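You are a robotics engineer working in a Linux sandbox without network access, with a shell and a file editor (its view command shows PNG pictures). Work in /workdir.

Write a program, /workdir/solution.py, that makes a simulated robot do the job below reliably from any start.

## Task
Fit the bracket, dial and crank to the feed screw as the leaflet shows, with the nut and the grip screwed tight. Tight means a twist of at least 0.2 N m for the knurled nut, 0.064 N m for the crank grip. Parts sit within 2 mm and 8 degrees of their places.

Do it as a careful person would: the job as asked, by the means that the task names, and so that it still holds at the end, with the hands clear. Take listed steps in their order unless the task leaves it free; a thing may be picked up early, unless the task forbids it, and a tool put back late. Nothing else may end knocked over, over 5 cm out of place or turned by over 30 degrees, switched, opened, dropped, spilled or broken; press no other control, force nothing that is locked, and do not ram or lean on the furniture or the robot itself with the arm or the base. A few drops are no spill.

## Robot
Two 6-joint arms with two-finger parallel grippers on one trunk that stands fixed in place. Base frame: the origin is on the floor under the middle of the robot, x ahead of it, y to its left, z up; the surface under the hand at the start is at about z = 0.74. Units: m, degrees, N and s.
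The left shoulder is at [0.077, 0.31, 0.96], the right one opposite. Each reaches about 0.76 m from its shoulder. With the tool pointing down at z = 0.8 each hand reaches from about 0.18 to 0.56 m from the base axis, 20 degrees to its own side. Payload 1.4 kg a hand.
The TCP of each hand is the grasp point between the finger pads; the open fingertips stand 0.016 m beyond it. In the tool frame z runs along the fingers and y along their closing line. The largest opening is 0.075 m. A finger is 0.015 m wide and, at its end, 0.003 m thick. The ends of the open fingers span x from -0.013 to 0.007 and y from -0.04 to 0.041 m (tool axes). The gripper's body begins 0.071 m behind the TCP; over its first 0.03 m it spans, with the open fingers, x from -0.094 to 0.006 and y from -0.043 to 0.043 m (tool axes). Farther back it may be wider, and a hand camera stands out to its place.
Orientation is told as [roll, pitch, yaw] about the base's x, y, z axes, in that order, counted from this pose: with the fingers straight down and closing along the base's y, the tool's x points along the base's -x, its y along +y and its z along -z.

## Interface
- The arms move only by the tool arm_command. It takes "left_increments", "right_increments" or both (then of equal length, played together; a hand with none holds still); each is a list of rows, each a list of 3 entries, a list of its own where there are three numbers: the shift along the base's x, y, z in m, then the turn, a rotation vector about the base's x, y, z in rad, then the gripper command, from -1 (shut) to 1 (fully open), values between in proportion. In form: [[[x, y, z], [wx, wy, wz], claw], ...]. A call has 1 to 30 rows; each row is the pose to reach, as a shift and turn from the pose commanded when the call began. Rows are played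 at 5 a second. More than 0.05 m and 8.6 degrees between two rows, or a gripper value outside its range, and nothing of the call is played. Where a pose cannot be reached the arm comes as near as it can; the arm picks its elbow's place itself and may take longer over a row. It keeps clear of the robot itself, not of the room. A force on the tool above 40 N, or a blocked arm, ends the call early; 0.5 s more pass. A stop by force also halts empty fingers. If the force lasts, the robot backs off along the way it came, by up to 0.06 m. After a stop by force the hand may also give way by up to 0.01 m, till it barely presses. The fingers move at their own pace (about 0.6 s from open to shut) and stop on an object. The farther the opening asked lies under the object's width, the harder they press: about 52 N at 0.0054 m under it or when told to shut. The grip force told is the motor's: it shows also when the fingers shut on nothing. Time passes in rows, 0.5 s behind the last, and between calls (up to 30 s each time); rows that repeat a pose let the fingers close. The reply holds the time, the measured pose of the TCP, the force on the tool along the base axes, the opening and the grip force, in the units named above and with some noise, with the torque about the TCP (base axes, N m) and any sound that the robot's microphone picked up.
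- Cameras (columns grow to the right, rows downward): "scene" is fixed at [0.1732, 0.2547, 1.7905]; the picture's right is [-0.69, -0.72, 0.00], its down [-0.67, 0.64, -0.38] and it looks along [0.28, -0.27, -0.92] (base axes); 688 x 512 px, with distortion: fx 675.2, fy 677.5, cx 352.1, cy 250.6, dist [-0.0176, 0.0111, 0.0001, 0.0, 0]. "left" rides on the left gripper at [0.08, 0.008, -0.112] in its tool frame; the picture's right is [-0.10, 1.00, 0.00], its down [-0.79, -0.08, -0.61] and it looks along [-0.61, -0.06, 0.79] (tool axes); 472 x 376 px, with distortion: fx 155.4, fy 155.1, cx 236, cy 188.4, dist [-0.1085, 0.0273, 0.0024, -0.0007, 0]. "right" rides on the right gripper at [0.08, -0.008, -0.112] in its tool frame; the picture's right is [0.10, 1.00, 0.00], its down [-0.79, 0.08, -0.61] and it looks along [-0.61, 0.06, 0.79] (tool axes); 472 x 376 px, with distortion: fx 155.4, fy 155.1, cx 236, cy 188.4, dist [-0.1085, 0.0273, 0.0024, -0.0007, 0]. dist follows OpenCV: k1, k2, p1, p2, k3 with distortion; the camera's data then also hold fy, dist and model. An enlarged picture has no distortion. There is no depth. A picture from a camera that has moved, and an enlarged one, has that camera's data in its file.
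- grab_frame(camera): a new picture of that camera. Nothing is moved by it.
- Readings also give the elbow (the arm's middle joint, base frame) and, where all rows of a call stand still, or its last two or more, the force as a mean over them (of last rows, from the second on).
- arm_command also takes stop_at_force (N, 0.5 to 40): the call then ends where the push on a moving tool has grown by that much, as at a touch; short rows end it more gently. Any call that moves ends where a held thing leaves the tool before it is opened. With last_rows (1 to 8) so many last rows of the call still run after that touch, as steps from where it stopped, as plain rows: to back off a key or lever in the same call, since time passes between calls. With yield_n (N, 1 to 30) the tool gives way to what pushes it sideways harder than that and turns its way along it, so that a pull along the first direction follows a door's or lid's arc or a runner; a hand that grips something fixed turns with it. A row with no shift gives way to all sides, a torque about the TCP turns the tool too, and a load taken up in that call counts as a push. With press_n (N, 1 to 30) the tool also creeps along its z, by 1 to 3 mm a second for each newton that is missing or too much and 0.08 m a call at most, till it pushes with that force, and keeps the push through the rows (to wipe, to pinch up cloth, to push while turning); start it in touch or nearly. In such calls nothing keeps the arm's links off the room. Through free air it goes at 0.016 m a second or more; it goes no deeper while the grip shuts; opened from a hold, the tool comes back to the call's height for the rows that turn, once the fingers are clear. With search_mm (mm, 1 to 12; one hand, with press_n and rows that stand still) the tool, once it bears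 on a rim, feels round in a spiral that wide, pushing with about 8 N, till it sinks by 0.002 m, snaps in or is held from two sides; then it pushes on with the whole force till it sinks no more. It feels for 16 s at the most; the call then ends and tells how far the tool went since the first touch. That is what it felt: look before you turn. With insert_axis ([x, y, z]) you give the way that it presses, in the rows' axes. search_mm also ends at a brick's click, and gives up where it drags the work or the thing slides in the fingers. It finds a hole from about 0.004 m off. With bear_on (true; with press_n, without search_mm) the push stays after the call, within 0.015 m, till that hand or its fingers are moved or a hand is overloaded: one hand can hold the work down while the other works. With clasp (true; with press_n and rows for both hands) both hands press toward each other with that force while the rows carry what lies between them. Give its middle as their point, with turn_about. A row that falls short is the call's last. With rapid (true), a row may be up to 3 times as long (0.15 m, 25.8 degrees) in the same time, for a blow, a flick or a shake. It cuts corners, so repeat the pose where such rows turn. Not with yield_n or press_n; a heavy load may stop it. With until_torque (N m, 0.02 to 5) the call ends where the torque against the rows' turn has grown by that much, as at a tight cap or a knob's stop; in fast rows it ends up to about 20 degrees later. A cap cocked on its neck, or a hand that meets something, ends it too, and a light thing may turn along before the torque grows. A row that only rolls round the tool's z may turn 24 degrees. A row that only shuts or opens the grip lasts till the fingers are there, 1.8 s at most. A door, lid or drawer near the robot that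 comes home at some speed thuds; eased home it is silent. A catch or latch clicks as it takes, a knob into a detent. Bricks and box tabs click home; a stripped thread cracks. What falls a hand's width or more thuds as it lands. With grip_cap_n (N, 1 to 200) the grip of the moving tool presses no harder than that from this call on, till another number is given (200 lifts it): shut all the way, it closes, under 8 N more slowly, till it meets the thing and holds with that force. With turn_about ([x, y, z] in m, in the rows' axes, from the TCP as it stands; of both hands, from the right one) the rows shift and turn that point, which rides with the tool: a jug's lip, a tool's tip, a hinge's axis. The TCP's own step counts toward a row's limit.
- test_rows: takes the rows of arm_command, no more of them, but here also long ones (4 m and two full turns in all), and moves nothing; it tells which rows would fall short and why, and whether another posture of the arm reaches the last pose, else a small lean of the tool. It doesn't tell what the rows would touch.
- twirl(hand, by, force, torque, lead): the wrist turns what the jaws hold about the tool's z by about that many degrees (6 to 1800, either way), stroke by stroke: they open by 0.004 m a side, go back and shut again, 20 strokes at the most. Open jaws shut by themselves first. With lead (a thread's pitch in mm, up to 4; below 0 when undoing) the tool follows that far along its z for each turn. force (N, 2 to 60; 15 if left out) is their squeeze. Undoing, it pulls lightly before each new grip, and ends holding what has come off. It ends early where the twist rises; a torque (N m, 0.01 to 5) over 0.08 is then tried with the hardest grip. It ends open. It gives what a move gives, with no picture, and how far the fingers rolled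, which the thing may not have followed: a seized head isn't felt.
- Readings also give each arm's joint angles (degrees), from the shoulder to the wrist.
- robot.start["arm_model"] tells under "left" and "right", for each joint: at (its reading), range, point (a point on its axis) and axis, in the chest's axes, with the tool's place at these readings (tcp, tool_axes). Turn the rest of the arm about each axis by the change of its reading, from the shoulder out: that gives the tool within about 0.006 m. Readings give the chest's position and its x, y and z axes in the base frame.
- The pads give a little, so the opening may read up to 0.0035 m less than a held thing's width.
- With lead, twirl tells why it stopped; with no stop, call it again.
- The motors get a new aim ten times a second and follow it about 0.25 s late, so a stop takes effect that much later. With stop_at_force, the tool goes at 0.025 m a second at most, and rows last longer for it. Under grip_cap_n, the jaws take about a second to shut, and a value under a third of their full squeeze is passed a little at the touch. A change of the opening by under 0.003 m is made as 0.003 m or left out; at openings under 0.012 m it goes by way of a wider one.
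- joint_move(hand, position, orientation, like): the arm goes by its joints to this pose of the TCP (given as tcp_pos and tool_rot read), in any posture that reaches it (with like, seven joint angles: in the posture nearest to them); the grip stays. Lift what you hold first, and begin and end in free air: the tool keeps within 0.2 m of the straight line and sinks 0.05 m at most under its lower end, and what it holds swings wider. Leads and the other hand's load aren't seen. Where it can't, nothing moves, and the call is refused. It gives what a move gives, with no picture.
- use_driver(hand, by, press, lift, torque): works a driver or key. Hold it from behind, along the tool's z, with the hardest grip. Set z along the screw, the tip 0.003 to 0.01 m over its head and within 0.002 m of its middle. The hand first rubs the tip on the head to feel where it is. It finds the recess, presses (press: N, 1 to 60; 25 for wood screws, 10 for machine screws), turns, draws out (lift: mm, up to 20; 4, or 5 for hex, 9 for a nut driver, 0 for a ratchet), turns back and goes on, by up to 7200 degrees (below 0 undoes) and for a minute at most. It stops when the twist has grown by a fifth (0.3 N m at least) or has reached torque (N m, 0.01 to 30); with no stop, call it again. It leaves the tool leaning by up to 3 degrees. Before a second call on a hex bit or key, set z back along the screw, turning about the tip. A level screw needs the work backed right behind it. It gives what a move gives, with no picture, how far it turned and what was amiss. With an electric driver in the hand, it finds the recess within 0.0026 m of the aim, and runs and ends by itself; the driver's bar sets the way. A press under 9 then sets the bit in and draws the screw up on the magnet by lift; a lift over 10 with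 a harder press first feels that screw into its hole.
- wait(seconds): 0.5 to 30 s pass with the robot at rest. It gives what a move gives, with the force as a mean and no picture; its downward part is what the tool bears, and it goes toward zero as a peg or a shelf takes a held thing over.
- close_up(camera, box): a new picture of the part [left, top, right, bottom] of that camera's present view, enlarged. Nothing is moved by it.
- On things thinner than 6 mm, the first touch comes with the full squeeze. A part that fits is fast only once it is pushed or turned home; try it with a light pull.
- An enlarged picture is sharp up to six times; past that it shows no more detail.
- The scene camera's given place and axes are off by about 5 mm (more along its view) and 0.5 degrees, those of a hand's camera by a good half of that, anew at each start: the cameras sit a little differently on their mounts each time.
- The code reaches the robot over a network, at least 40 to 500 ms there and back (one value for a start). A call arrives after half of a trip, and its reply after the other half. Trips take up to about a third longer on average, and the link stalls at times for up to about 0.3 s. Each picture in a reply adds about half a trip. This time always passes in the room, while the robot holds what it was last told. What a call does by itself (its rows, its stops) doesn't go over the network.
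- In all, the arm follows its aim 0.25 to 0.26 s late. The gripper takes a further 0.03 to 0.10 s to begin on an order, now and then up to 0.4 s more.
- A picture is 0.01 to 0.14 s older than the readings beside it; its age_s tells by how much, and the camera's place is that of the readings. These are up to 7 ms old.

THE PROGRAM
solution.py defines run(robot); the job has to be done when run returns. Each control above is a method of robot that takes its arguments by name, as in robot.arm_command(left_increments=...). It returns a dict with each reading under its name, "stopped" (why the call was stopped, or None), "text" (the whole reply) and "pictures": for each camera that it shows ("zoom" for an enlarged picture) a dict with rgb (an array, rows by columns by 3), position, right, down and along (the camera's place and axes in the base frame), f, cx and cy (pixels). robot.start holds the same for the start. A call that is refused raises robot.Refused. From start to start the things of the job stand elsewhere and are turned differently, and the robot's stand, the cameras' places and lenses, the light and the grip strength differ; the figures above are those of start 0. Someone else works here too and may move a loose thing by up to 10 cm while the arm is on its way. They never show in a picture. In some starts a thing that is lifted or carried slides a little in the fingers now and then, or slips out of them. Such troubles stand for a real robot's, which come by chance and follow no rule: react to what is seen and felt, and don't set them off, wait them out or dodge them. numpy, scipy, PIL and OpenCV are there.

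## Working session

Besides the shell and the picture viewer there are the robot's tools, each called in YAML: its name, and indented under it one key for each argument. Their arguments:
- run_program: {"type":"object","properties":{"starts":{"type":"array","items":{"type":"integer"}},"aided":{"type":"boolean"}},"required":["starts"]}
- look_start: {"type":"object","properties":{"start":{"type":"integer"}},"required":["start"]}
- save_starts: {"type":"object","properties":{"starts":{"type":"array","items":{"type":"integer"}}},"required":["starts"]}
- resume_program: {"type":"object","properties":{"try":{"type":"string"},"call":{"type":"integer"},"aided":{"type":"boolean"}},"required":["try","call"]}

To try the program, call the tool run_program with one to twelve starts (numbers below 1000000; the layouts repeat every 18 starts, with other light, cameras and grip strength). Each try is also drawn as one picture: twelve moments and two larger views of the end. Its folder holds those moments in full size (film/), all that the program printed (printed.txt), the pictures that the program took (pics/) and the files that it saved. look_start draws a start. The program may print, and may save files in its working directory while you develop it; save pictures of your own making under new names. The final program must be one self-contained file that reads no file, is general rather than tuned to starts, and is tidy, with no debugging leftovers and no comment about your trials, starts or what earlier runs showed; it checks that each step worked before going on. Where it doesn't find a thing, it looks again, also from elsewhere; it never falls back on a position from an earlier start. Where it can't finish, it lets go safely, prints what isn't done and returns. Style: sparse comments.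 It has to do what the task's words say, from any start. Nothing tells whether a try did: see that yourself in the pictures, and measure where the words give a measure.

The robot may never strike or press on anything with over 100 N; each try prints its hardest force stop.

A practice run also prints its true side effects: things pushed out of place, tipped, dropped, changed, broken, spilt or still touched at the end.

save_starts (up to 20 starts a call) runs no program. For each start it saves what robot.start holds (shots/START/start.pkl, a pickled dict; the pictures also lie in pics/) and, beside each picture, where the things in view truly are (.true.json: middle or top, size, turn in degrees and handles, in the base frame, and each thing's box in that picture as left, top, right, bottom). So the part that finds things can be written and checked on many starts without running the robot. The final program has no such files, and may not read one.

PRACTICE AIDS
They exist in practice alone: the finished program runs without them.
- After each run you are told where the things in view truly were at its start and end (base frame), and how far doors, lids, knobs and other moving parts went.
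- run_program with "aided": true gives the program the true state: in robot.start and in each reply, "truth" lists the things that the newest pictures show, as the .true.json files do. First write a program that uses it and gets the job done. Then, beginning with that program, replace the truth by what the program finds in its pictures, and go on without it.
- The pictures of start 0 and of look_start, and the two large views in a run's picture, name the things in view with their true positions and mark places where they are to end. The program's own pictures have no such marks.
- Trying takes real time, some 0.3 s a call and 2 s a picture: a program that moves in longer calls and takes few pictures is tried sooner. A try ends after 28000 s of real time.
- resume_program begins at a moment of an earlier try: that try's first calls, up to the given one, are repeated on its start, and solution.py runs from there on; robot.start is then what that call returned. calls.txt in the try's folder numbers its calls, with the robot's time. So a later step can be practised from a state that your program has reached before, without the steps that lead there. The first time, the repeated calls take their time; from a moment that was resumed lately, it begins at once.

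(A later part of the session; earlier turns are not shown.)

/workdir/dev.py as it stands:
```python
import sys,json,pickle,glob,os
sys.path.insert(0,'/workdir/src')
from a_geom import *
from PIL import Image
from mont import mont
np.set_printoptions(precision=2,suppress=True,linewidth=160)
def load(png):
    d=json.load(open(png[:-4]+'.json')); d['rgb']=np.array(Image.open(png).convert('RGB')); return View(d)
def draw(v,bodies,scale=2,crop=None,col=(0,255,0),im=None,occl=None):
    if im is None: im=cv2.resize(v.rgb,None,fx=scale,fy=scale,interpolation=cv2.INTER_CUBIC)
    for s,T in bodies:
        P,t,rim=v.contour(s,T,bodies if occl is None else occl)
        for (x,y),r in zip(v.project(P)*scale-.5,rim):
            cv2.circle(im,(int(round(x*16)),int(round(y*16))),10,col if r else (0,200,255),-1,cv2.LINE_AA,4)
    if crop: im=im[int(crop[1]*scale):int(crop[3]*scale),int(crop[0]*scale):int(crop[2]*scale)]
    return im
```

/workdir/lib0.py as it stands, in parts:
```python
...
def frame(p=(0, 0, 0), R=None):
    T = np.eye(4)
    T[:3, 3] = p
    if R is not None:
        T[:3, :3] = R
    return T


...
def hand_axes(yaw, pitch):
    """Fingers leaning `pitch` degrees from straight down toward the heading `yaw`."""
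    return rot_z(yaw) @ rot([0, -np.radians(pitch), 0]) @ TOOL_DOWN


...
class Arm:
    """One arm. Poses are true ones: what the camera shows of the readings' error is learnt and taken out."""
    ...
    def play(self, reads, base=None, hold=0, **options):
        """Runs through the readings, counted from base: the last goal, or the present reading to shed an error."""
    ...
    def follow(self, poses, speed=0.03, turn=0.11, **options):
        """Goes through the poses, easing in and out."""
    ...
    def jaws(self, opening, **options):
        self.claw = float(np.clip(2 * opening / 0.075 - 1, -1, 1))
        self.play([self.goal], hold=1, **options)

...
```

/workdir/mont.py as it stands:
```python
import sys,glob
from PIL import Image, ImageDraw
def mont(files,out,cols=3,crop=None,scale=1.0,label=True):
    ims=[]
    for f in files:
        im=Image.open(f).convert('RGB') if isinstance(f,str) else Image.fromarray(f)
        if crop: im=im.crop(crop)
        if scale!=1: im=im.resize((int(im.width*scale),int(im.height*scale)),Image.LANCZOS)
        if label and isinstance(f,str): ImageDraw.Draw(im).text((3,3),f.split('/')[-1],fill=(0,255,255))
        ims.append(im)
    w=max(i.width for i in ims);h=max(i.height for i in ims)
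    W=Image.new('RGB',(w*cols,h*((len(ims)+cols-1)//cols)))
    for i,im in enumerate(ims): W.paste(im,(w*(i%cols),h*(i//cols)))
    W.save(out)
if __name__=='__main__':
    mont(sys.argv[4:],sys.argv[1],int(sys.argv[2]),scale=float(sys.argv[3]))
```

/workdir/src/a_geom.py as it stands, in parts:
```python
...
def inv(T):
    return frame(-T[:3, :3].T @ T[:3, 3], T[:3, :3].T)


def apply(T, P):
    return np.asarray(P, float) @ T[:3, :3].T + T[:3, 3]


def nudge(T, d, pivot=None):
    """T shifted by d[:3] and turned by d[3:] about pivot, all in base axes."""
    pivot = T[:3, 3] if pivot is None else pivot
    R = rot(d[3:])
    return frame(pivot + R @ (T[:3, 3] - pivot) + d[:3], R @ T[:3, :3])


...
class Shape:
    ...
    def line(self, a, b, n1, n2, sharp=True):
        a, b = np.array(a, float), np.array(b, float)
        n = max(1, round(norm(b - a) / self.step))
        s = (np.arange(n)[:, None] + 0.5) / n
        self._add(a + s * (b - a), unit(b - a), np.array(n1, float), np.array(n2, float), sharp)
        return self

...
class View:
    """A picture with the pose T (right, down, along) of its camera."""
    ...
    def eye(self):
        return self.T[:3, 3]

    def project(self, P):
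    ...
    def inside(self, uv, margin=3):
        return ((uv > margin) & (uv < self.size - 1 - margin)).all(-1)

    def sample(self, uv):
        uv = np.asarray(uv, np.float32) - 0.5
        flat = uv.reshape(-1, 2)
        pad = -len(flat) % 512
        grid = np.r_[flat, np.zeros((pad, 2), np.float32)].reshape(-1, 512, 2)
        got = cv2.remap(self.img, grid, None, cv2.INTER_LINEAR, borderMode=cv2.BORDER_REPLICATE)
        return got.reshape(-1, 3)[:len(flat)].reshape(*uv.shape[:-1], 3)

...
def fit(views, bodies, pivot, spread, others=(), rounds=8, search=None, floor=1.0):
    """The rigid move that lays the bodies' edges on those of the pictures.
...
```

run_program:
  starts: [18,19,23,27,28,30,34,35]
  aided: true

```text
start 18: the program ran to its end; ended at 19 s after 15 calls; force stops 0; side effects: none; picture: runs/010_start18/film.png
truly, at the start (base frame, m): thrust race middle [0.365, 0.025, 0.766], turned -90.0 degrees; thrust race middle [0.365, 0.085, 0.766], turned -90.0 degrees; screw bracket middle [0.44, 0.041, 0.765], turned 139.0 degrees; dial hub middle [0.365, 0.239, 0.768], turned -8.0 degrees; graduated dial middle [0.541, 0.21, 0.764], turned -85.0 degrees; fibre washer middle [0.365, -0.195, 0.764], turned -90.0 degrees; crank arm middle [0.48, -0.249, 0.768], turned -90.0 degrees; black washer middle [0.365, -0.26, 0.764], turned -90.0 degrees; knurled nut middle [0.556, -0.176, 0.763], turned -171.0 degrees; crank grip middle [0.48, -0.355, 0.788], turned -90.0 degrees; feed screw middle [0.48, -0.085, 0.845], turned -90.0 degrees; feed screw board middle [0.445, -0.085, 0.758], turned -90.0 degrees
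truly, at the end (base frame, m): thrust race middle [0.365, 0.025, 0.766], turned -90.0 degrees; thrust race middle [0.365, 0.085, 0.766], turned -90.0 degrees; screw bracket middle [0.44, 0.041, 0.765], turned 139.0 degrees; dial hub middle [0.365, 0.239, 0.768], turned -8.0 degrees; graduated dial middle [0.541, 0.21, 0.764], turned -85.0 degrees; fibre washer middle [0.365, -0.195, 0.764], turned -90.0 degrees; crank arm middle [0.48, -0.249, 0.768], turned -90.0 degrees; black washer middle [0.365, -0.26, 0.764], turned -90.0 degrees; knurled nut middle [0.556, -0.176, 0.763], turned -171.0 degrees; crank grip middle [0.48, -0.355, 0.788], turned -90.0 degrees; feed screw middle [0.48, -0.085, 0.845], turned -90.0 degrees; feed screw board middle [0.445, -0.085, 0.758], turned -90.0 degrees; leaflet middle [0.728, -0.051, 0.873], turned -90.0 degrees
/workdir/runs/010_start18 True

start 19: the program ran to its end; ended at 16 s after 15 calls; force stops 0; side effects: none; picture: runs/010_start19/film.png
truly, at the start (base frame, m): thrust race middle [0.365, 0.225, 0.766], turned -90.0 degrees; thrust race middle [0.365, 0.285, 0.766], turned -90.0 degrees; screw bracket middle [0.513, 0.219, 0.765], turned 124.0 degrees; dial hub middle [0.477, 0.41, 0.768], turned 99.0 degrees; graduated dial middle [0.399, 0.424, 0.764], turned -19.0 degrees; fibre washer middle [0.365, 0.005, 0.764], turned -90.0 degrees; crank arm middle [0.48, -0.048, 0.768], turned -90.0 degrees; black washer middle [0.365, -0.06, 0.764], turned -90.0 degrees; knurled nut middle [0.269, -0.056, 0.747], turned 57.0 degrees; crank grip middle [0.48, -0.155, 0.788], turned -90.0 degrees; feed screw middle [0.48, 0.115, 0.845], turned -90.0 degrees; feed screw board middle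 [0.445, 0.115, 0.758], turned -90.0 degrees
truly, at the end (base frame, m): thrust race middle [0.365, 0.225, 0.766], turned -90.0 degrees; thrust race middle [0.365, 0.285, 0.766], turned -90.0 degrees; screw bracket middle [0.513, 0.219, 0.765], turned 124.0 degrees; dial hub middle [0.477, 0.41, 0.768], turned 99.0 degrees; graduated dial middle [0.399, 0.424, 0.764], turned -19.0 degrees; fibre washer middle [0.365, 0.005, 0.764], turned -90.0 degrees; crank arm middle [0.48, -0.048, 0.768], turned -90.0 degrees; black washer middle [0.365, -0.06, 0.764], turned -90.0 degrees; crank grip middle [0.48, -0.155, 0.788], turned -90.0 degrees; feed screw middle [0.48, 0.115, 0.845], turned -90.0 degrees; feed screw board middle [0.445, 0.115, 0.758], turned -90.0 degrees; leaflet middle [0.725, 0.187, 0.873], turned -85.0 degrees
/workdir/runs/010_start19 True

start 23: the program ran to its end; ended at 22 s after 15 calls; force stops 0; side effects: none; picture: runs/010_start23/film.png
truly, at the start (base frame, m): thrust race middle [0.465, 0.125, 0.766], turned -90.0 degrees; thrust race middle [0.465, 0.185, 0.766], turned -90.0 degrees; screw bracket middle [0.439, 0.032, 0.765], turned 53.0 degrees; dial hub middle [0.626, 0.231, 0.768], turned -4.0 degrees; graduated dial middle [0.472, 0.302, 0.764], turned 38.0 degrees; fibre washer middle [0.465, -0.095, 0.764], turned -90.0 degrees; crank arm middle [0.58, -0.149, 0.768], turned -90.0 degrees; black washer middle [0.465, -0.16, 0.764], turned -90.0 degrees; knurled nut middle [0.434, -0.309, 0.763], turned 101.0 degrees; crank grip middle [0.58, -0.255, 0.788], turned -90.0 degrees; feed screw middle [0.58, 0.015, 0.845], turned -90.0 degrees; feed screw board middle [0.545, 0.015, 0.758],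 turned -90.0 degrees
truly, at the end (base frame, m): thrust race middle [0.465, 0.125, 0.766], turned -90.0 degrees; thrust race middle [0.465, 0.185, 0.766], turned -90.0 degrees; screw bracket middle [0.439, 0.032, 0.765], turned 53.0 degrees; dial hub middle [0.626, 0.231, 0.768], turned -4.0 degrees; graduated dial middle [0.472, 0.302, 0.764], turned 38.0 degrees; fibre washer middle [0.465, -0.095, 0.764], turned -90.0 degrees; crank arm middle [0.58, -0.149, 0.768], turned -90.0 degrees; black washer middle [0.465, -0.16, 0.764], turned -90.0 degrees; knurled nut middle [0.434, -0.309, 0.763], turned 101.0 degrees; crank grip middle [0.58, -0.255, 0.788], turned -90.0 degrees; feed screw middle [0.58, 0.015, 0.845], turned -90.0 degrees; feed screw board middle [0.545, 0.015, 0.758], turned -90.0 degrees; leaflet middle [0.815, -0.097, 0.873], turned -89.0 degrees
/workdir/runs/010_start23 True

start 27: the program ran to its end; ended at 17 s after 15 calls; force stops 0; side effects: none; picture: runs/010_start27/film.png
truly, at the start (base frame, m): thrust race middle [0.415, 0.225, 0.766], turned -90.0 degrees; thrust race middle [0.415, 0.285, 0.766], turned -90.0 degrees; screw bracket middle [0.6, 0.297, 0.765], turned -76.0 degrees; dial hub middle [0.421, 0.446, 0.768], turned 171.0 degrees; graduated dial middle [0.538, 0.432, 0.764], turned -28.0 degrees; fibre washer middle [0.415, 0.005, 0.764], turned -90.0 degrees; crank arm middle [0.53, -0.048, 0.768], turned -90.0 degrees; black washer middle [0.415, -0.06, 0.764], turned -90.0 degrees; knurled nut middle [0.522, -0.208, 0.763], turned 63.0 degrees; crank grip middle [0.53, -0.155, 0.788], turned -90.0 degrees; feed screw middle [0.53, 0.115, 0.845], turned -90.0 degrees; feed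 screw board middle [0.495, 0.115, 0.758], turned -90.0 degrees
truly, at the end (base frame, m): thrust race middle [0.415, 0.225, 0.766], turned -90.0 degrees; thrust race middle [0.415, 0.285, 0.766], turned -90.0 degrees; screw bracket middle [0.6, 0.297, 0.765], turned -76.0 degrees; dial hub middle [0.421, 0.446, 0.768], turned 171.0 degrees; graduated dial middle [0.538, 0.432, 0.764], turned -28.0 degrees; fibre washer middle [0.415, 0.005, 0.764], turned -90.0 degrees; crank arm middle [0.53, -0.048, 0.768], turned -90.0 degrees; black washer middle [0.415, -0.06, 0.764], turned -90.0 degrees; knurled nut middle [0.522, -0.208, 0.763], turned 63.0 degrees; crank grip middle [0.53, -0.155, 0.788], turned -90.0 degrees; feed screw middle [0.53, 0.115, 0.845], turned -90.0 degrees; feed screw board middle [0.495, 0.115, 0.758], turned -90.0 degrees; leaflet middle [0.781, 0.083, 0.873], turned -87.0 degrees
/workdir/runs/010_start27 True

start 28: the program ran to its end; ended at 17 s after 15 calls; force stops 0; side effects: none; picture: runs/010_start28/film.png
truly, at the start (base frame, m): thrust race middle [0.465, 0.025, 0.766], turned -90.0 degrees; thrust race middle [0.465, 0.085, 0.766], turned -90.0 degrees; screw bracket middle [0.395, -0.065, 0.761], turned 95.0 degrees; dial hub middle [0.599, 0.207, 0.768], turned -16.0 degrees; graduated dial middle [0.503, 0.201, 0.764], turned 172.0 degrees; fibre washer middle [0.465, -0.195, 0.764], turned -90.0 degrees; crank arm middle [0.58, -0.249, 0.768], turned -90.0 degrees; black washer middle [0.465, -0.26, 0.764], turned -90.0 degrees; knurled nut middle [0.528, -0.477, 0.747], turned 59.0 degrees; crank grip middle [0.58, -0.355, 0.788], turned -90.0 degrees; feed screw middle [0.58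, -0.085, 0.845], turned -90.0 degrees; feed screw board middle [0.545, -0.085, 0.758], turned -90.0 degrees
truly, at the end (base frame, m): thrust race middle [0.465, 0.025, 0.766], turned -90.0 degrees; thrust race middle [0.465, 0.085, 0.766], turned -90.0 degrees; screw bracket middle [0.395, -0.065, 0.761], turned 95.0 degrees; dial hub middle [0.599, 0.207, 0.768], turned -16.0 degrees; graduated dial middle [0.503, 0.201, 0.764], turned 172.0 degrees; fibre washer middle [0.465, -0.195, 0.764], turned -90.0 degrees; crank arm middle [0.58, -0.249, 0.768], turned -90.0 degrees; black washer middle [0.465, -0.26, 0.764], turned -90.0 degrees; knurled nut middle [0.528, -0.477, 0.747], turned 59.0 degrees; crank grip middle [0.58, -0.355, 0.788], turned -90.0 degrees; feed screw middle [0.58, -0.085, 0.845], turned -90.0 degrees; feed screw board middle [0.545, -0.085, 0.758], turned -90.0 degrees; leaflet middle [0.851, -0.06, 0.873], turned -80.0 degrees
/workdir/runs/010_start28 True

start 30: the program ran to its end; ended at 21 s after 15 calls; force stops 0; side effects: none; picture: runs/010_start30/film.png
truly, at the start (base frame, m): thrust race middle [0.365, 0.075, 0.766], turned -90.0 degrees; thrust race middle [0.365, 0.135, 0.766], turned -90.0 degrees; screw bracket middle [0.537, 0.079, 0.765], turned -177.0 degrees; dial hub middle [0.405, 0.285, 0.768], turned -80.0 degrees; graduated dial middle [0.375, 0.215, 0.764], turned -90.0 degrees; fibre washer middle [0.365, -0.145, 0.764], turned -90.0 degrees; crank arm middle [0.48, -0.199, 0.768], turned -90.0 degrees; black washer middle [0.365, -0.21, 0.764], turned -90.0 degrees; knurled nut middle [0.307, 0.02, 0.762], turned -23.0 degrees; crank grip middle [0.48, -0.305, 0.788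], turned -90.0 degrees; feed screw middle [0.48, -0.035, 0.845], turned -90.0 degrees; feed screw board middle [0.445, -0.035, 0.758], turned -90.0 degrees
truly, at the end (base frame, m): thrust race middle [0.365, 0.075, 0.766], turned -90.0 degrees; thrust race middle [0.365, 0.135, 0.766], turned -90.0 degrees; screw bracket middle [0.537, 0.079, 0.765], turned -177.0 degrees; dial hub middle [0.405, 0.285, 0.768], turned -80.0 degrees; graduated dial middle [0.375, 0.215, 0.764], turned -90.0 degrees; fibre washer middle [0.365, -0.145, 0.764], turned -90.0 degrees; crank arm middle [0.48, -0.199, 0.768], turned -90.0 degrees; black washer middle [0.365, -0.21, 0.764], turned -90.0 degrees; knurled nut middle [0.307, 0.02, 0.762], turned -23.0 degrees; crank grip middle [0.48, -0.305, 0.788], turned -90.0 degrees; feed screw middle [0.48, -0.035, 0.845], turned -90.0 degrees; feed screw board middle [0.445, -0.035, 0.758], turned -90.0 degrees; leaflet middle [0.705, -0.101, 0.873], turned -89.0 degrees
/workdir/runs/010_start30 True

start 34: the program ran to its end; ended at 18 s after 15 calls; force stops 0; side effects: none; picture: runs/010_start34/film.png
truly, at the start (base frame, m): thrust race middle [0.415, 0.175, 0.766], turned -90.0 degrees; thrust race middle [0.415, 0.235, 0.766], turned -90.0 degrees; screw bracket middle [0.341, 0.2, 0.759], turned 120.0 degrees; dial hub middle [0.573, 0.318, 0.768], turned 104.0 degrees; graduated dial middle [0.416, 0.375, 0.764], turned 24.0 degrees; fibre washer middle [0.415, -0.045, 0.764], turned -90.0 degrees; crank arm middle [0.53, -0.099, 0.768], turned -90.0 degrees; black washer middle [0.415, -0.11, 0.764], turned -90.0 degrees; knurled nut middle [0.595, -0.041, 0.763], turned 52.0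 degrees; crank grip middle [0.53, -0.205, 0.788], turned -90.0 degrees; feed screw middle [0.53, 0.065, 0.845], turned -90.0 degrees; feed screw board middle [0.495, 0.065, 0.758], turned -90.0 degrees
truly, at the end (base frame, m): thrust race middle [0.415, 0.175, 0.766], turned -90.0 degrees; thrust race middle [0.415, 0.235, 0.766], turned -90.0 degrees; screw bracket middle [0.341, 0.2, 0.759], turned 120.0 degrees; dial hub middle [0.573, 0.318, 0.768], turned 104.0 degrees; graduated dial middle [0.416, 0.375, 0.764], turned 24.0 degrees; fibre washer middle [0.415, -0.045, 0.764], turned -90.0 degrees; crank arm middle [0.53, -0.099, 0.768], turned -90.0 degrees; black washer middle [0.415, -0.11, 0.764], turned -90.0 degrees; knurled nut middle [0.595, -0.041, 0.763], turned 52.0 degrees; crank grip middle [0.53, -0.205, 0.788], turned -90.0 degrees; feed screw middle [0.53, 0.065, 0.845], turned -90.0 degrees; feed screw board middle [0.495, 0.065, 0.758], turned -90.0 degrees; leaflet middle [0.792, 0.066, 0.873], turned -93.0 degrees
/workdir/runs/010_start34 True

start 35: the program ran to its end; ended at 16 s after 15 calls; force stops 0; side effects: none; picture: runs/010_start35/film.png
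truly, at the start (base frame, m): thrust race middle [0.365, 0.125, 0.766], turned -90.0 degrees; thrust race middle [0.365, 0.185, 0.766], turned -90.0 degrees; screw bracket middle [0.289, 0.012, 0.761], turned -178.0 degrees; dial hub middle [0.412, 0.357, 0.768], turned -13.0 degrees; graduated dial middle [0.501, 0.294, 0.764], turned -61.0 degrees; fibre washer middle [0.365, -0.095, 0.764], turned -90.0 degrees; crank arm middle [0.48, -0.149, 0.768], turned -90.0 degrees; black washer middle [0.365, -0.16, 0.764], turned -90.0 degrees; knurled nut middle [0.574, -0.165, 0.763], turned 148.0 degrees; crank grip middle [0.48, -0.255, 0.788], turned -90.0 degrees; feed screw middle [0.48, 0.015, 0.845], turned -90.0 degrees; feed screw board middle [0.445, 0.015, 0.758], turned -90.0 degrees
truly, at the end (base frame, m): thrust race middle [0.365, 0.125, 0.766], turned -90.0 degrees; thrust race middle [0.365, 0.185, 0.766], turned -90.0 degrees; screw bracket middle [0.289, 0.012, 0.761], turned -178.0 degrees; dial hub middle [0.412, 0.357, 0.768], turned -13.0 degrees; graduated dial middle [0.501, 0.294, 0.764], turned -61.0 degrees; fibre washer middle [0.365, -0.095, 0.764], turned -90.0 degrees; crank arm middle [0.48, -0.149, 0.768], turned -90.0 degrees; black washer middle [0.365, -0.16, 0.764], turned -90.0 degrees; knurled nut middle [0.574, -0.165, 0.763], turned 148.0 degrees; crank grip middle [0.48, -0.255, 0.788], turned -90.0 degrees; feed screw middle [0.48, 0.015, 0.845], turned -90.0 degrees; feed screw board middle [0.445, 0.015, 0.758], turned -90.0 degrees; leaflet middle [0.734, 0.103, 0.873], turned -89.0 degrees
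/workdir/runs/010_start35 True
```

```bash
cd /workdir && cat > t4.py <<'EOF'
from dev import *
ims=[]
for s in(28,35):
    st,log=pickle.load(open(f'runs/010_start{s}/log.pkl','rb'))
    ims+=[cv2.resize(log[0]['pic']['rgb'],(472,376)),log[1]['pic']['rgb'],log[3]['pic']['rgb']]
    ims+=[cv2.resize(z['rgb'],(472,376)) for z in (log[3]['zooms'][0],log[3]['zooms'][1],log[4]['zooms'][0])]
print(log[3]['zooms'][0]['rgb'].shape,log[3]['keys'],{k:v for k,v in log[3]['zooms'][0].items() if k!='rgb'},{k:v for k,v in log[3]['pic'].items() if k!='rgb'})
mont(ims,'pics/a.png',3)
EOF
python3 t4.py
```

```text
(376, 472, 3) ['stopped', 'text', 'taken', 'truth', 'pictures'] {'position': array([0.29, 0.22, 1.06]), 'right': array([0.09, 1.  , 0.04]), 'down': array([ 0.53, -0.08,  0.84]), 'along': array([ 0.84, -0.06, -0.53]), 'f': 253.0, 'cx': 423.7, 'cy': 328.8, 'age_s': 0.098} {'position': array([0.29, 0.22, 1.06]), 'right': array([0.09, 1.  , 0.04]), 'down': array([ 0.53, -0.08,  0.84]), 'along': array([ 0.84, -0.06, -0.53]), 'f': 155.4, 'cx': 236.0, 'cy': 188.4, 'fy': 155.1, 'dist': array([-0.11,  0.03,  0.  , -0.  ,  0.  ]), 'model': 'radial', 'age_s': 0.108}
```

View /workdir/pics/a.png

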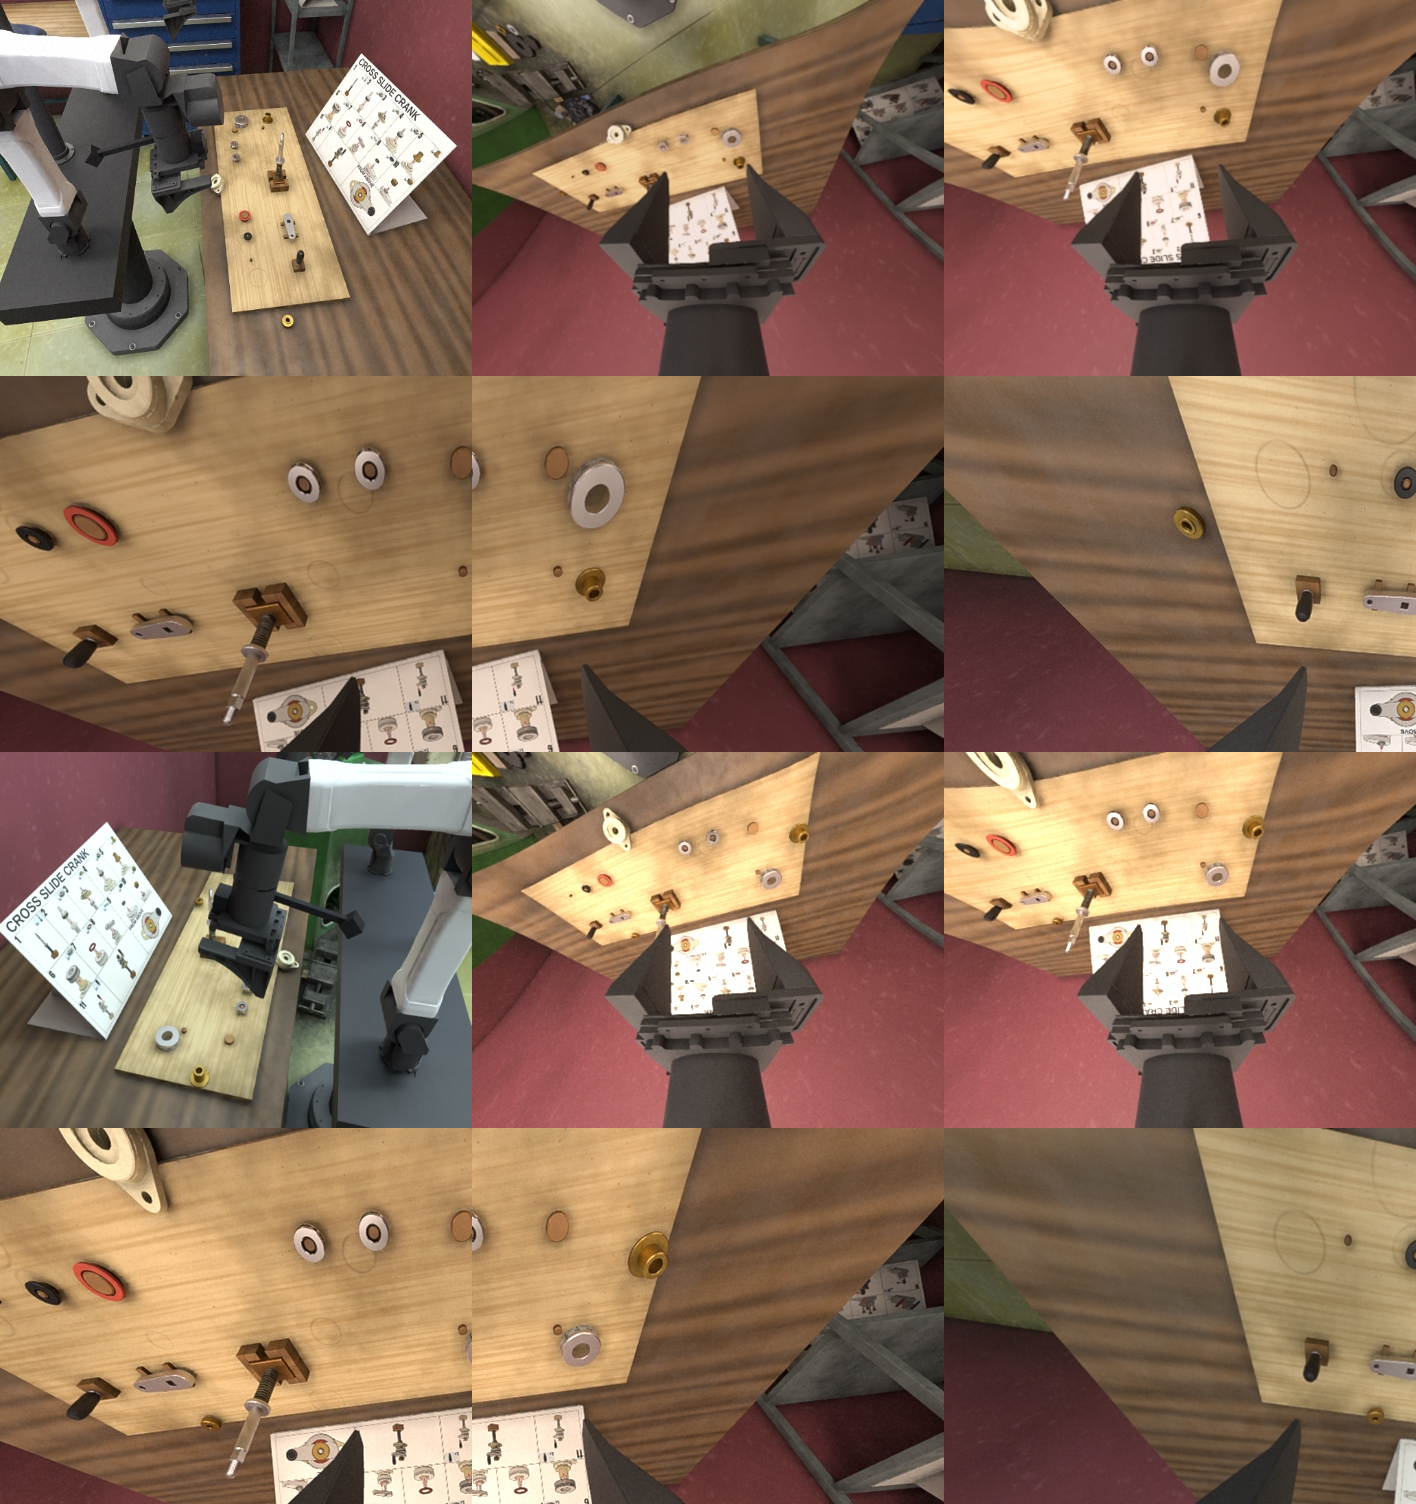

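```bash
cd /workdir && cat > e6.py <<'EOF'
import pickle,os
def run(robot):
    log=[];L=Arm(robot,'left');R=Arm(robot,'right')
    def snap(a,boxes=()):
        r=robot.grab_frame(camera=a.side)
        zs=[robot.close_up(camera=a.side,box=b)['pictures']['zoom'] for b in boxes]
        log.append(dict(h=a.side,read=a.read,q=a.q,pic=r['pictures'][a.side],zooms=zs,other=(L if a is R else R).read,w=(L.width,R.width)))
    for a in(L,R): a.follow([frame([.3,.33*a.sign,1.03],hand_axes(0,10))],hold=2)
    L.follow([frame([.36,.17,1.03],hand_axes(-90,60))],hold=2)
    for yaw,pitch,w in((0,45,.075),(0,45,.026),(80,15,.075),(80,15,.026),(90,70,.075),(0,90,.05)):
        R.follow([frame([.42,-.04,1.0],hand_axes(yaw,pitch))],hold=2);R.jaws(w);robot.wait(seconds=1);R.play([R.goal])
        snap(R);snap(L,[[130,90,366,278]])
    pickle.dump((robot.start,log),open('log.pkl','wb'))
EOF
cat lib0.py e6.py > solution.py
```

```text
(no output)
```

run_program:
  starts: [0]

```text
start 0: the program ran to its end; ended at 56 s after 45 calls; force stops 0; side effects: none; picture: runs/011_start0/film.png
truly, at the start (base frame, m): thrust race middle [0.365, 0.025, 0.766], turned -90.0 degrees; thrust race middle [0.365, 0.085, 0.766], turned -90.0 degrees; screw bracket middle [0.44, 0.041, 0.765], turned 139.0 degrees; dial hub middle [0.365, 0.239, 0.768], turned -8.0 degrees; graduated dial middle [0.541, 0.21, 0.764], turned -85.0 degrees; fibre washer middle [0.365, -0.195, 0.764], turned -90.0 degrees; crank arm middle [0.48, -0.249, 0.768], turned -90.0 degrees; black washer middle [0.365, -0.26, 0.764], turned -90.0 degrees; knurled nut middle [0.556, -0.176, 0.763], turned -171.0 degrees; crank grip middle [0.48, -0.355, 0.788], turned -90.0 degrees; feed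 screw middle [0.48, -0.085, 0.845], turned -90.0 degrees; feed screw board middle [0.445, -0.085, 0.758], turned -90.0 degrees
truly, at the end (base frame, m): thrust race middle [0.365, 0.025, 0.766], turned -90.0 degrees; thrust race middle [0.365, 0.085, 0.766], turned -90.0 degrees; screw bracket middle [0.44, 0.041, 0.765], turned 139.0 degrees; dial hub middle [0.365, 0.239, 0.768], turned -8.0 degrees; graduated dial middle [0.541, 0.21, 0.764], turned -85.0 degrees; fibre washer middle [0.365, -0.195, 0.764], turned -90.0 degrees; crank arm middle [0.48, -0.249, 0.768], turned -90.0 degrees; black washer middle [0.365, -0.26, 0.764], turned -90.0 degrees; knurled nut middle [0.556, -0.176, 0.763], turned -171.0 degrees; crank grip middle [0.48, -0.355, 0.788], turned -90.0 degrees; feed screw middle [0.48, -0.085, 0.845], turned -90.0 degrees; feed screw board middle [0.445, -0.085, 0.758], turned -90.0 degrees; leaflet middle [0.728, -0.051, 0.873], turned -90.0 degrees
```

```bash
cd /workdir && cat > t5.py <<'EOF'
from dev import *
from t1 import B,screw,H
st,log=pickle.load(open('runs/011_start0/log.pkl','rb'))
O=frame([.48,-.085,.755]);ims=[]
def fix(e):
    v=View(e['pic']);tool=e['read'];mount=inv(tool)@v.T;best=None
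    for tr in range(10):
        v.T=nudge(tool,np.r_[0,0,-.006,np.random.randn(3)*.03])@mount
        for sp in(1,.3):
            v.covers=[(H,v.T@inv(mount))]+([(H,e['other'])] if e['h']=='left' else [])
            M,C,sup=fit([v],[(B,O),(screw,O)],tool[:3,3],[.01]*3+[.08]*3,search=np.r_[[.004]*3,[.03]*3]*sp,rounds=9,floor=.7)
            v.T=inv(M)@v.T
        if best is None or sup>best[0]: best=(sup,v.T.copy())
    print(round(best[0],2),end=' ');return best[1],best[1]@inv(mount)
out=[]
for a,b in zip(log[::2],log[1::2]):
    _,tool=fix(a);cam,_=fix(b);v=View(b['zooms'][0]);v.T=cam;out.append((v,tool,b['w'][1]))
pickle.dump(out,open('hand.pkl','wb'))
EOF
python3 t5.py
cat > t6.py <<'EOF'
from dev import *
ims=[]
for k,(v,tool,w) in enumerate(pickle.load(open('hand.pkl','rb'))):
    if k in(3,4): continue
    sc=1.6;im=cv2.resize((255*(v.rgb/255)**.6).astype(np.uint8),None,fx=sc,fy=sc,interpolation=cv2.INTER_CUBIC)
    def ln(a,b,c=(0,255,0)):
        u=v.project(apply(tool,np.array([a,b])*1e-3))*sc;cv2.line(im,tuple(u[0].astype(int)),tuple(u[1].astype(int)),c,1)
    if k==2:
        for z in(16,0,-30,-60,-90,-120): ln((7,-60,z),(7,60,z))
        for y in(-60,-40,0,40,60): ln((7,y,16),(7,y,-120))
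    else:
        y=w*500
        for z in(16,0,-30,-60,-90,-120): ln((-100,y,z),(80,y,z))
        for x in(-100,-60,-30,0,7,40,80): ln((x,y,16),(x,y,-120))
    u=v.project(apply(tool,[.0805,-.008,-.112]))*sc;cv2.circle(im,tuple(u.astype(int)),4,(255,0,0),-1)
    ims.append(im[::-1,::-1])
mont(ims,'pics/a.png',2)
EOF
python3 t6.py
```

```text
0.72 0.7 0.7 0.73 0.59 0.71 0.56 0.72 0.7 0.71 0.79 0.7 
```

View /workdir/pics/a.png

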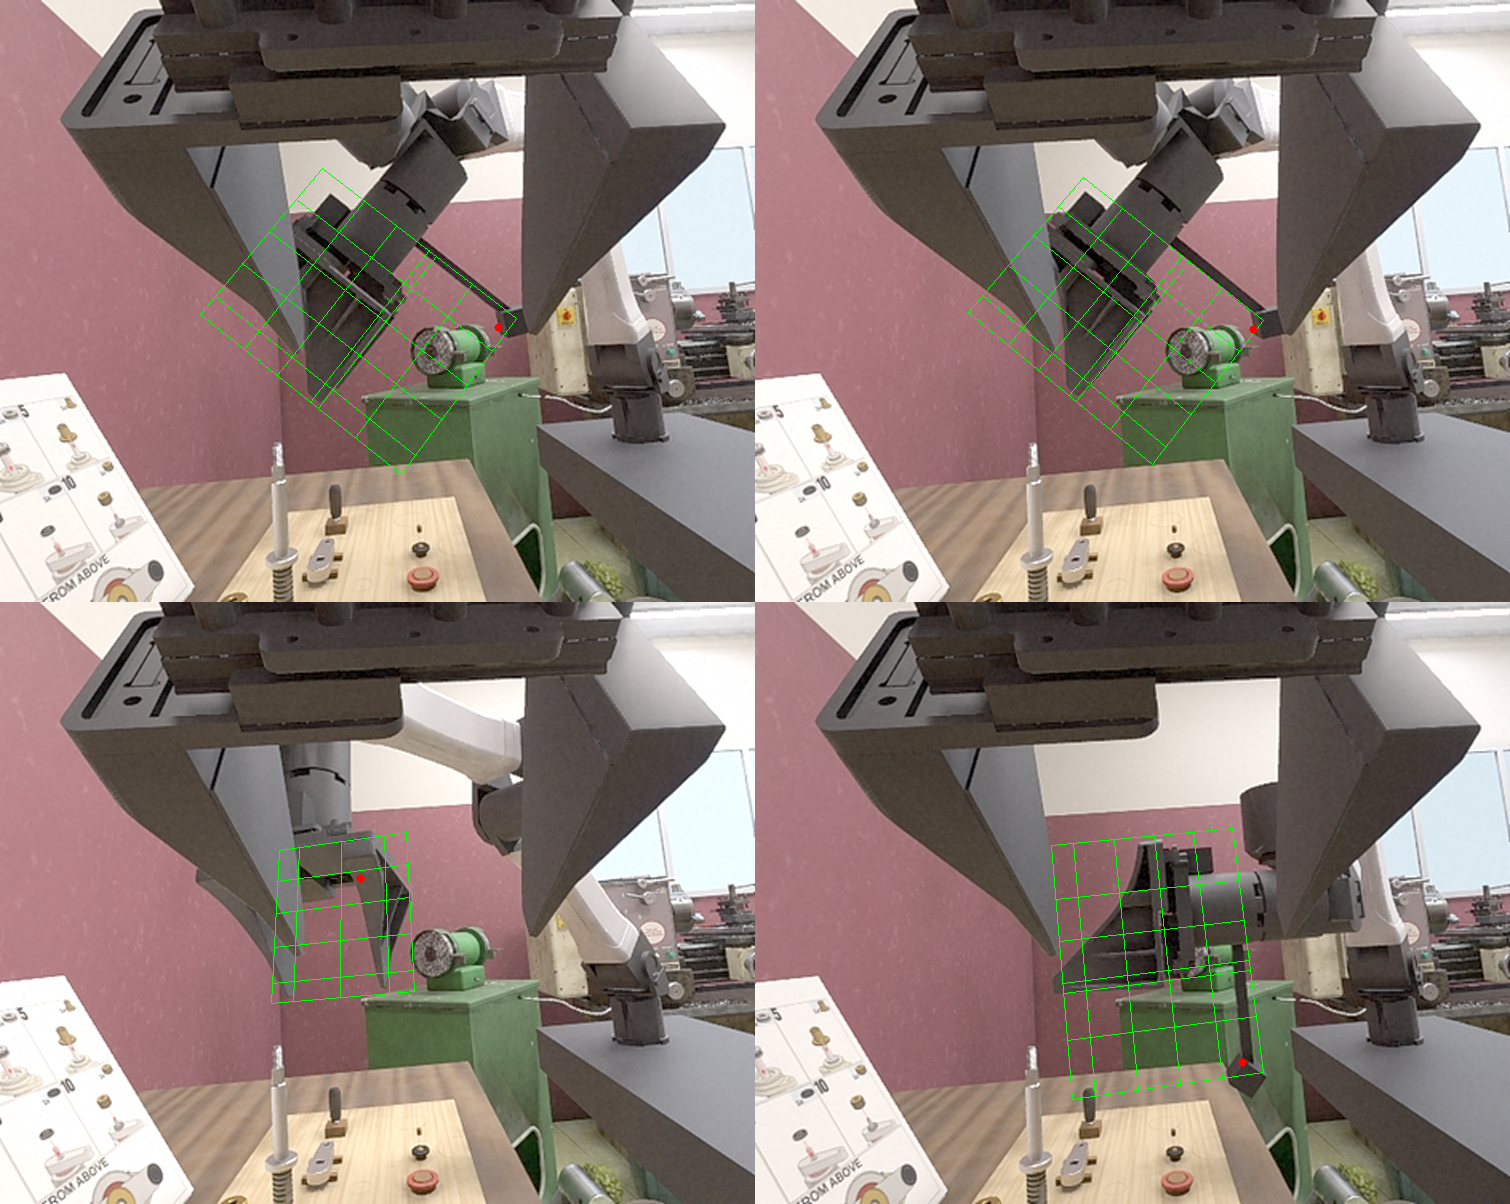

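```bash
cd /workdir && cat > t7.py <<'EOF'
from dev import *
from t1 import B,screw,H
v,tool,w=pickle.load(open('hand.pkl','rb'))[0]
def ray(v,u,val,ax=2):
    d=v.T[:3,:3]@np.r_[(np.array(u)-v.c)/v.f,1];return v.eye+d*(val-v.eye[ax])/d[ax]
for u in((538,427),(755,520),(640,441),(541,452)):
    uu=np.array([755-u[0],602-u[1]])/1.6
    print(ray(v,uu,.893).round(3).tolist(),ray(v,uu,-.4,1).round(3).tolist())
ims=[]
st,log=pickle.load(open('runs/010_start35/log.pkl','rb'));O=frame([.48,.015,.755])
for e in log[3:5]:
    v=View(e['pic']);tool=e['read'];mount=inv(tool)@v.T;best=None
    for tr in range(10):
        v.T=nudge(tool,np.r_[0,0,-.006,np.random.randn(3)*.03])@mount
        for sp in(1,.3):
            v.covers=[(H,v.T@inv(mount))]
            M,C,sup=fit([v],[(B,O),(screw,O)],tool[:3,3],[.01]*3+[.08]*3,search=np.r_[[.004]*3,[.03]*3]*sp,rounds=9,floor=.7)
            v.T=inv(M)@v.T
        if best is None or sup>best[0]: best=(sup,v.T.copy())
    z=View(e['zooms'][1 if e['h']=='left' else 0]);z2=View(e['zooms'][0 if e['h']=='left' else 1]);z.T=z2.T=best[1]
    sg=1 if e['h']=='left' else -1
    x,y=np.meshgrid(np.arange(-180,60,.5),sg*np.arange(80,330,.5),indexing='ij')
    P=apply(O,np.stack([x,y,x*0+7],-1)*1e-3);ua,ub=z.project(P),z2.project(P)
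    im=np.where(z.inside(ua)[...,None],z.sample(ua),z2.sample(ub)).astype(np.uint8).copy()
    for a in range(-150,60,50): im[(a+180)*2]=(0,255,0)
    for a in range(100,330,50): im[:,(a-80)*2]=(0,255,0)
    ims.append(im)
mont(ims,'pics/a.png',2)
EOF
python3 t7.py
```

```text
[0.208, -0.261, 0.893] [0.17, -0.4, 0.863]
[0.164, 0.036, 0.893] [-0.153, -0.4, 0.696]
[0.132, -0.157, 0.893] [0.012, -0.4, 0.828]
[0.238, -0.149, 0.893] [0.169, -0.4, 0.825]
```

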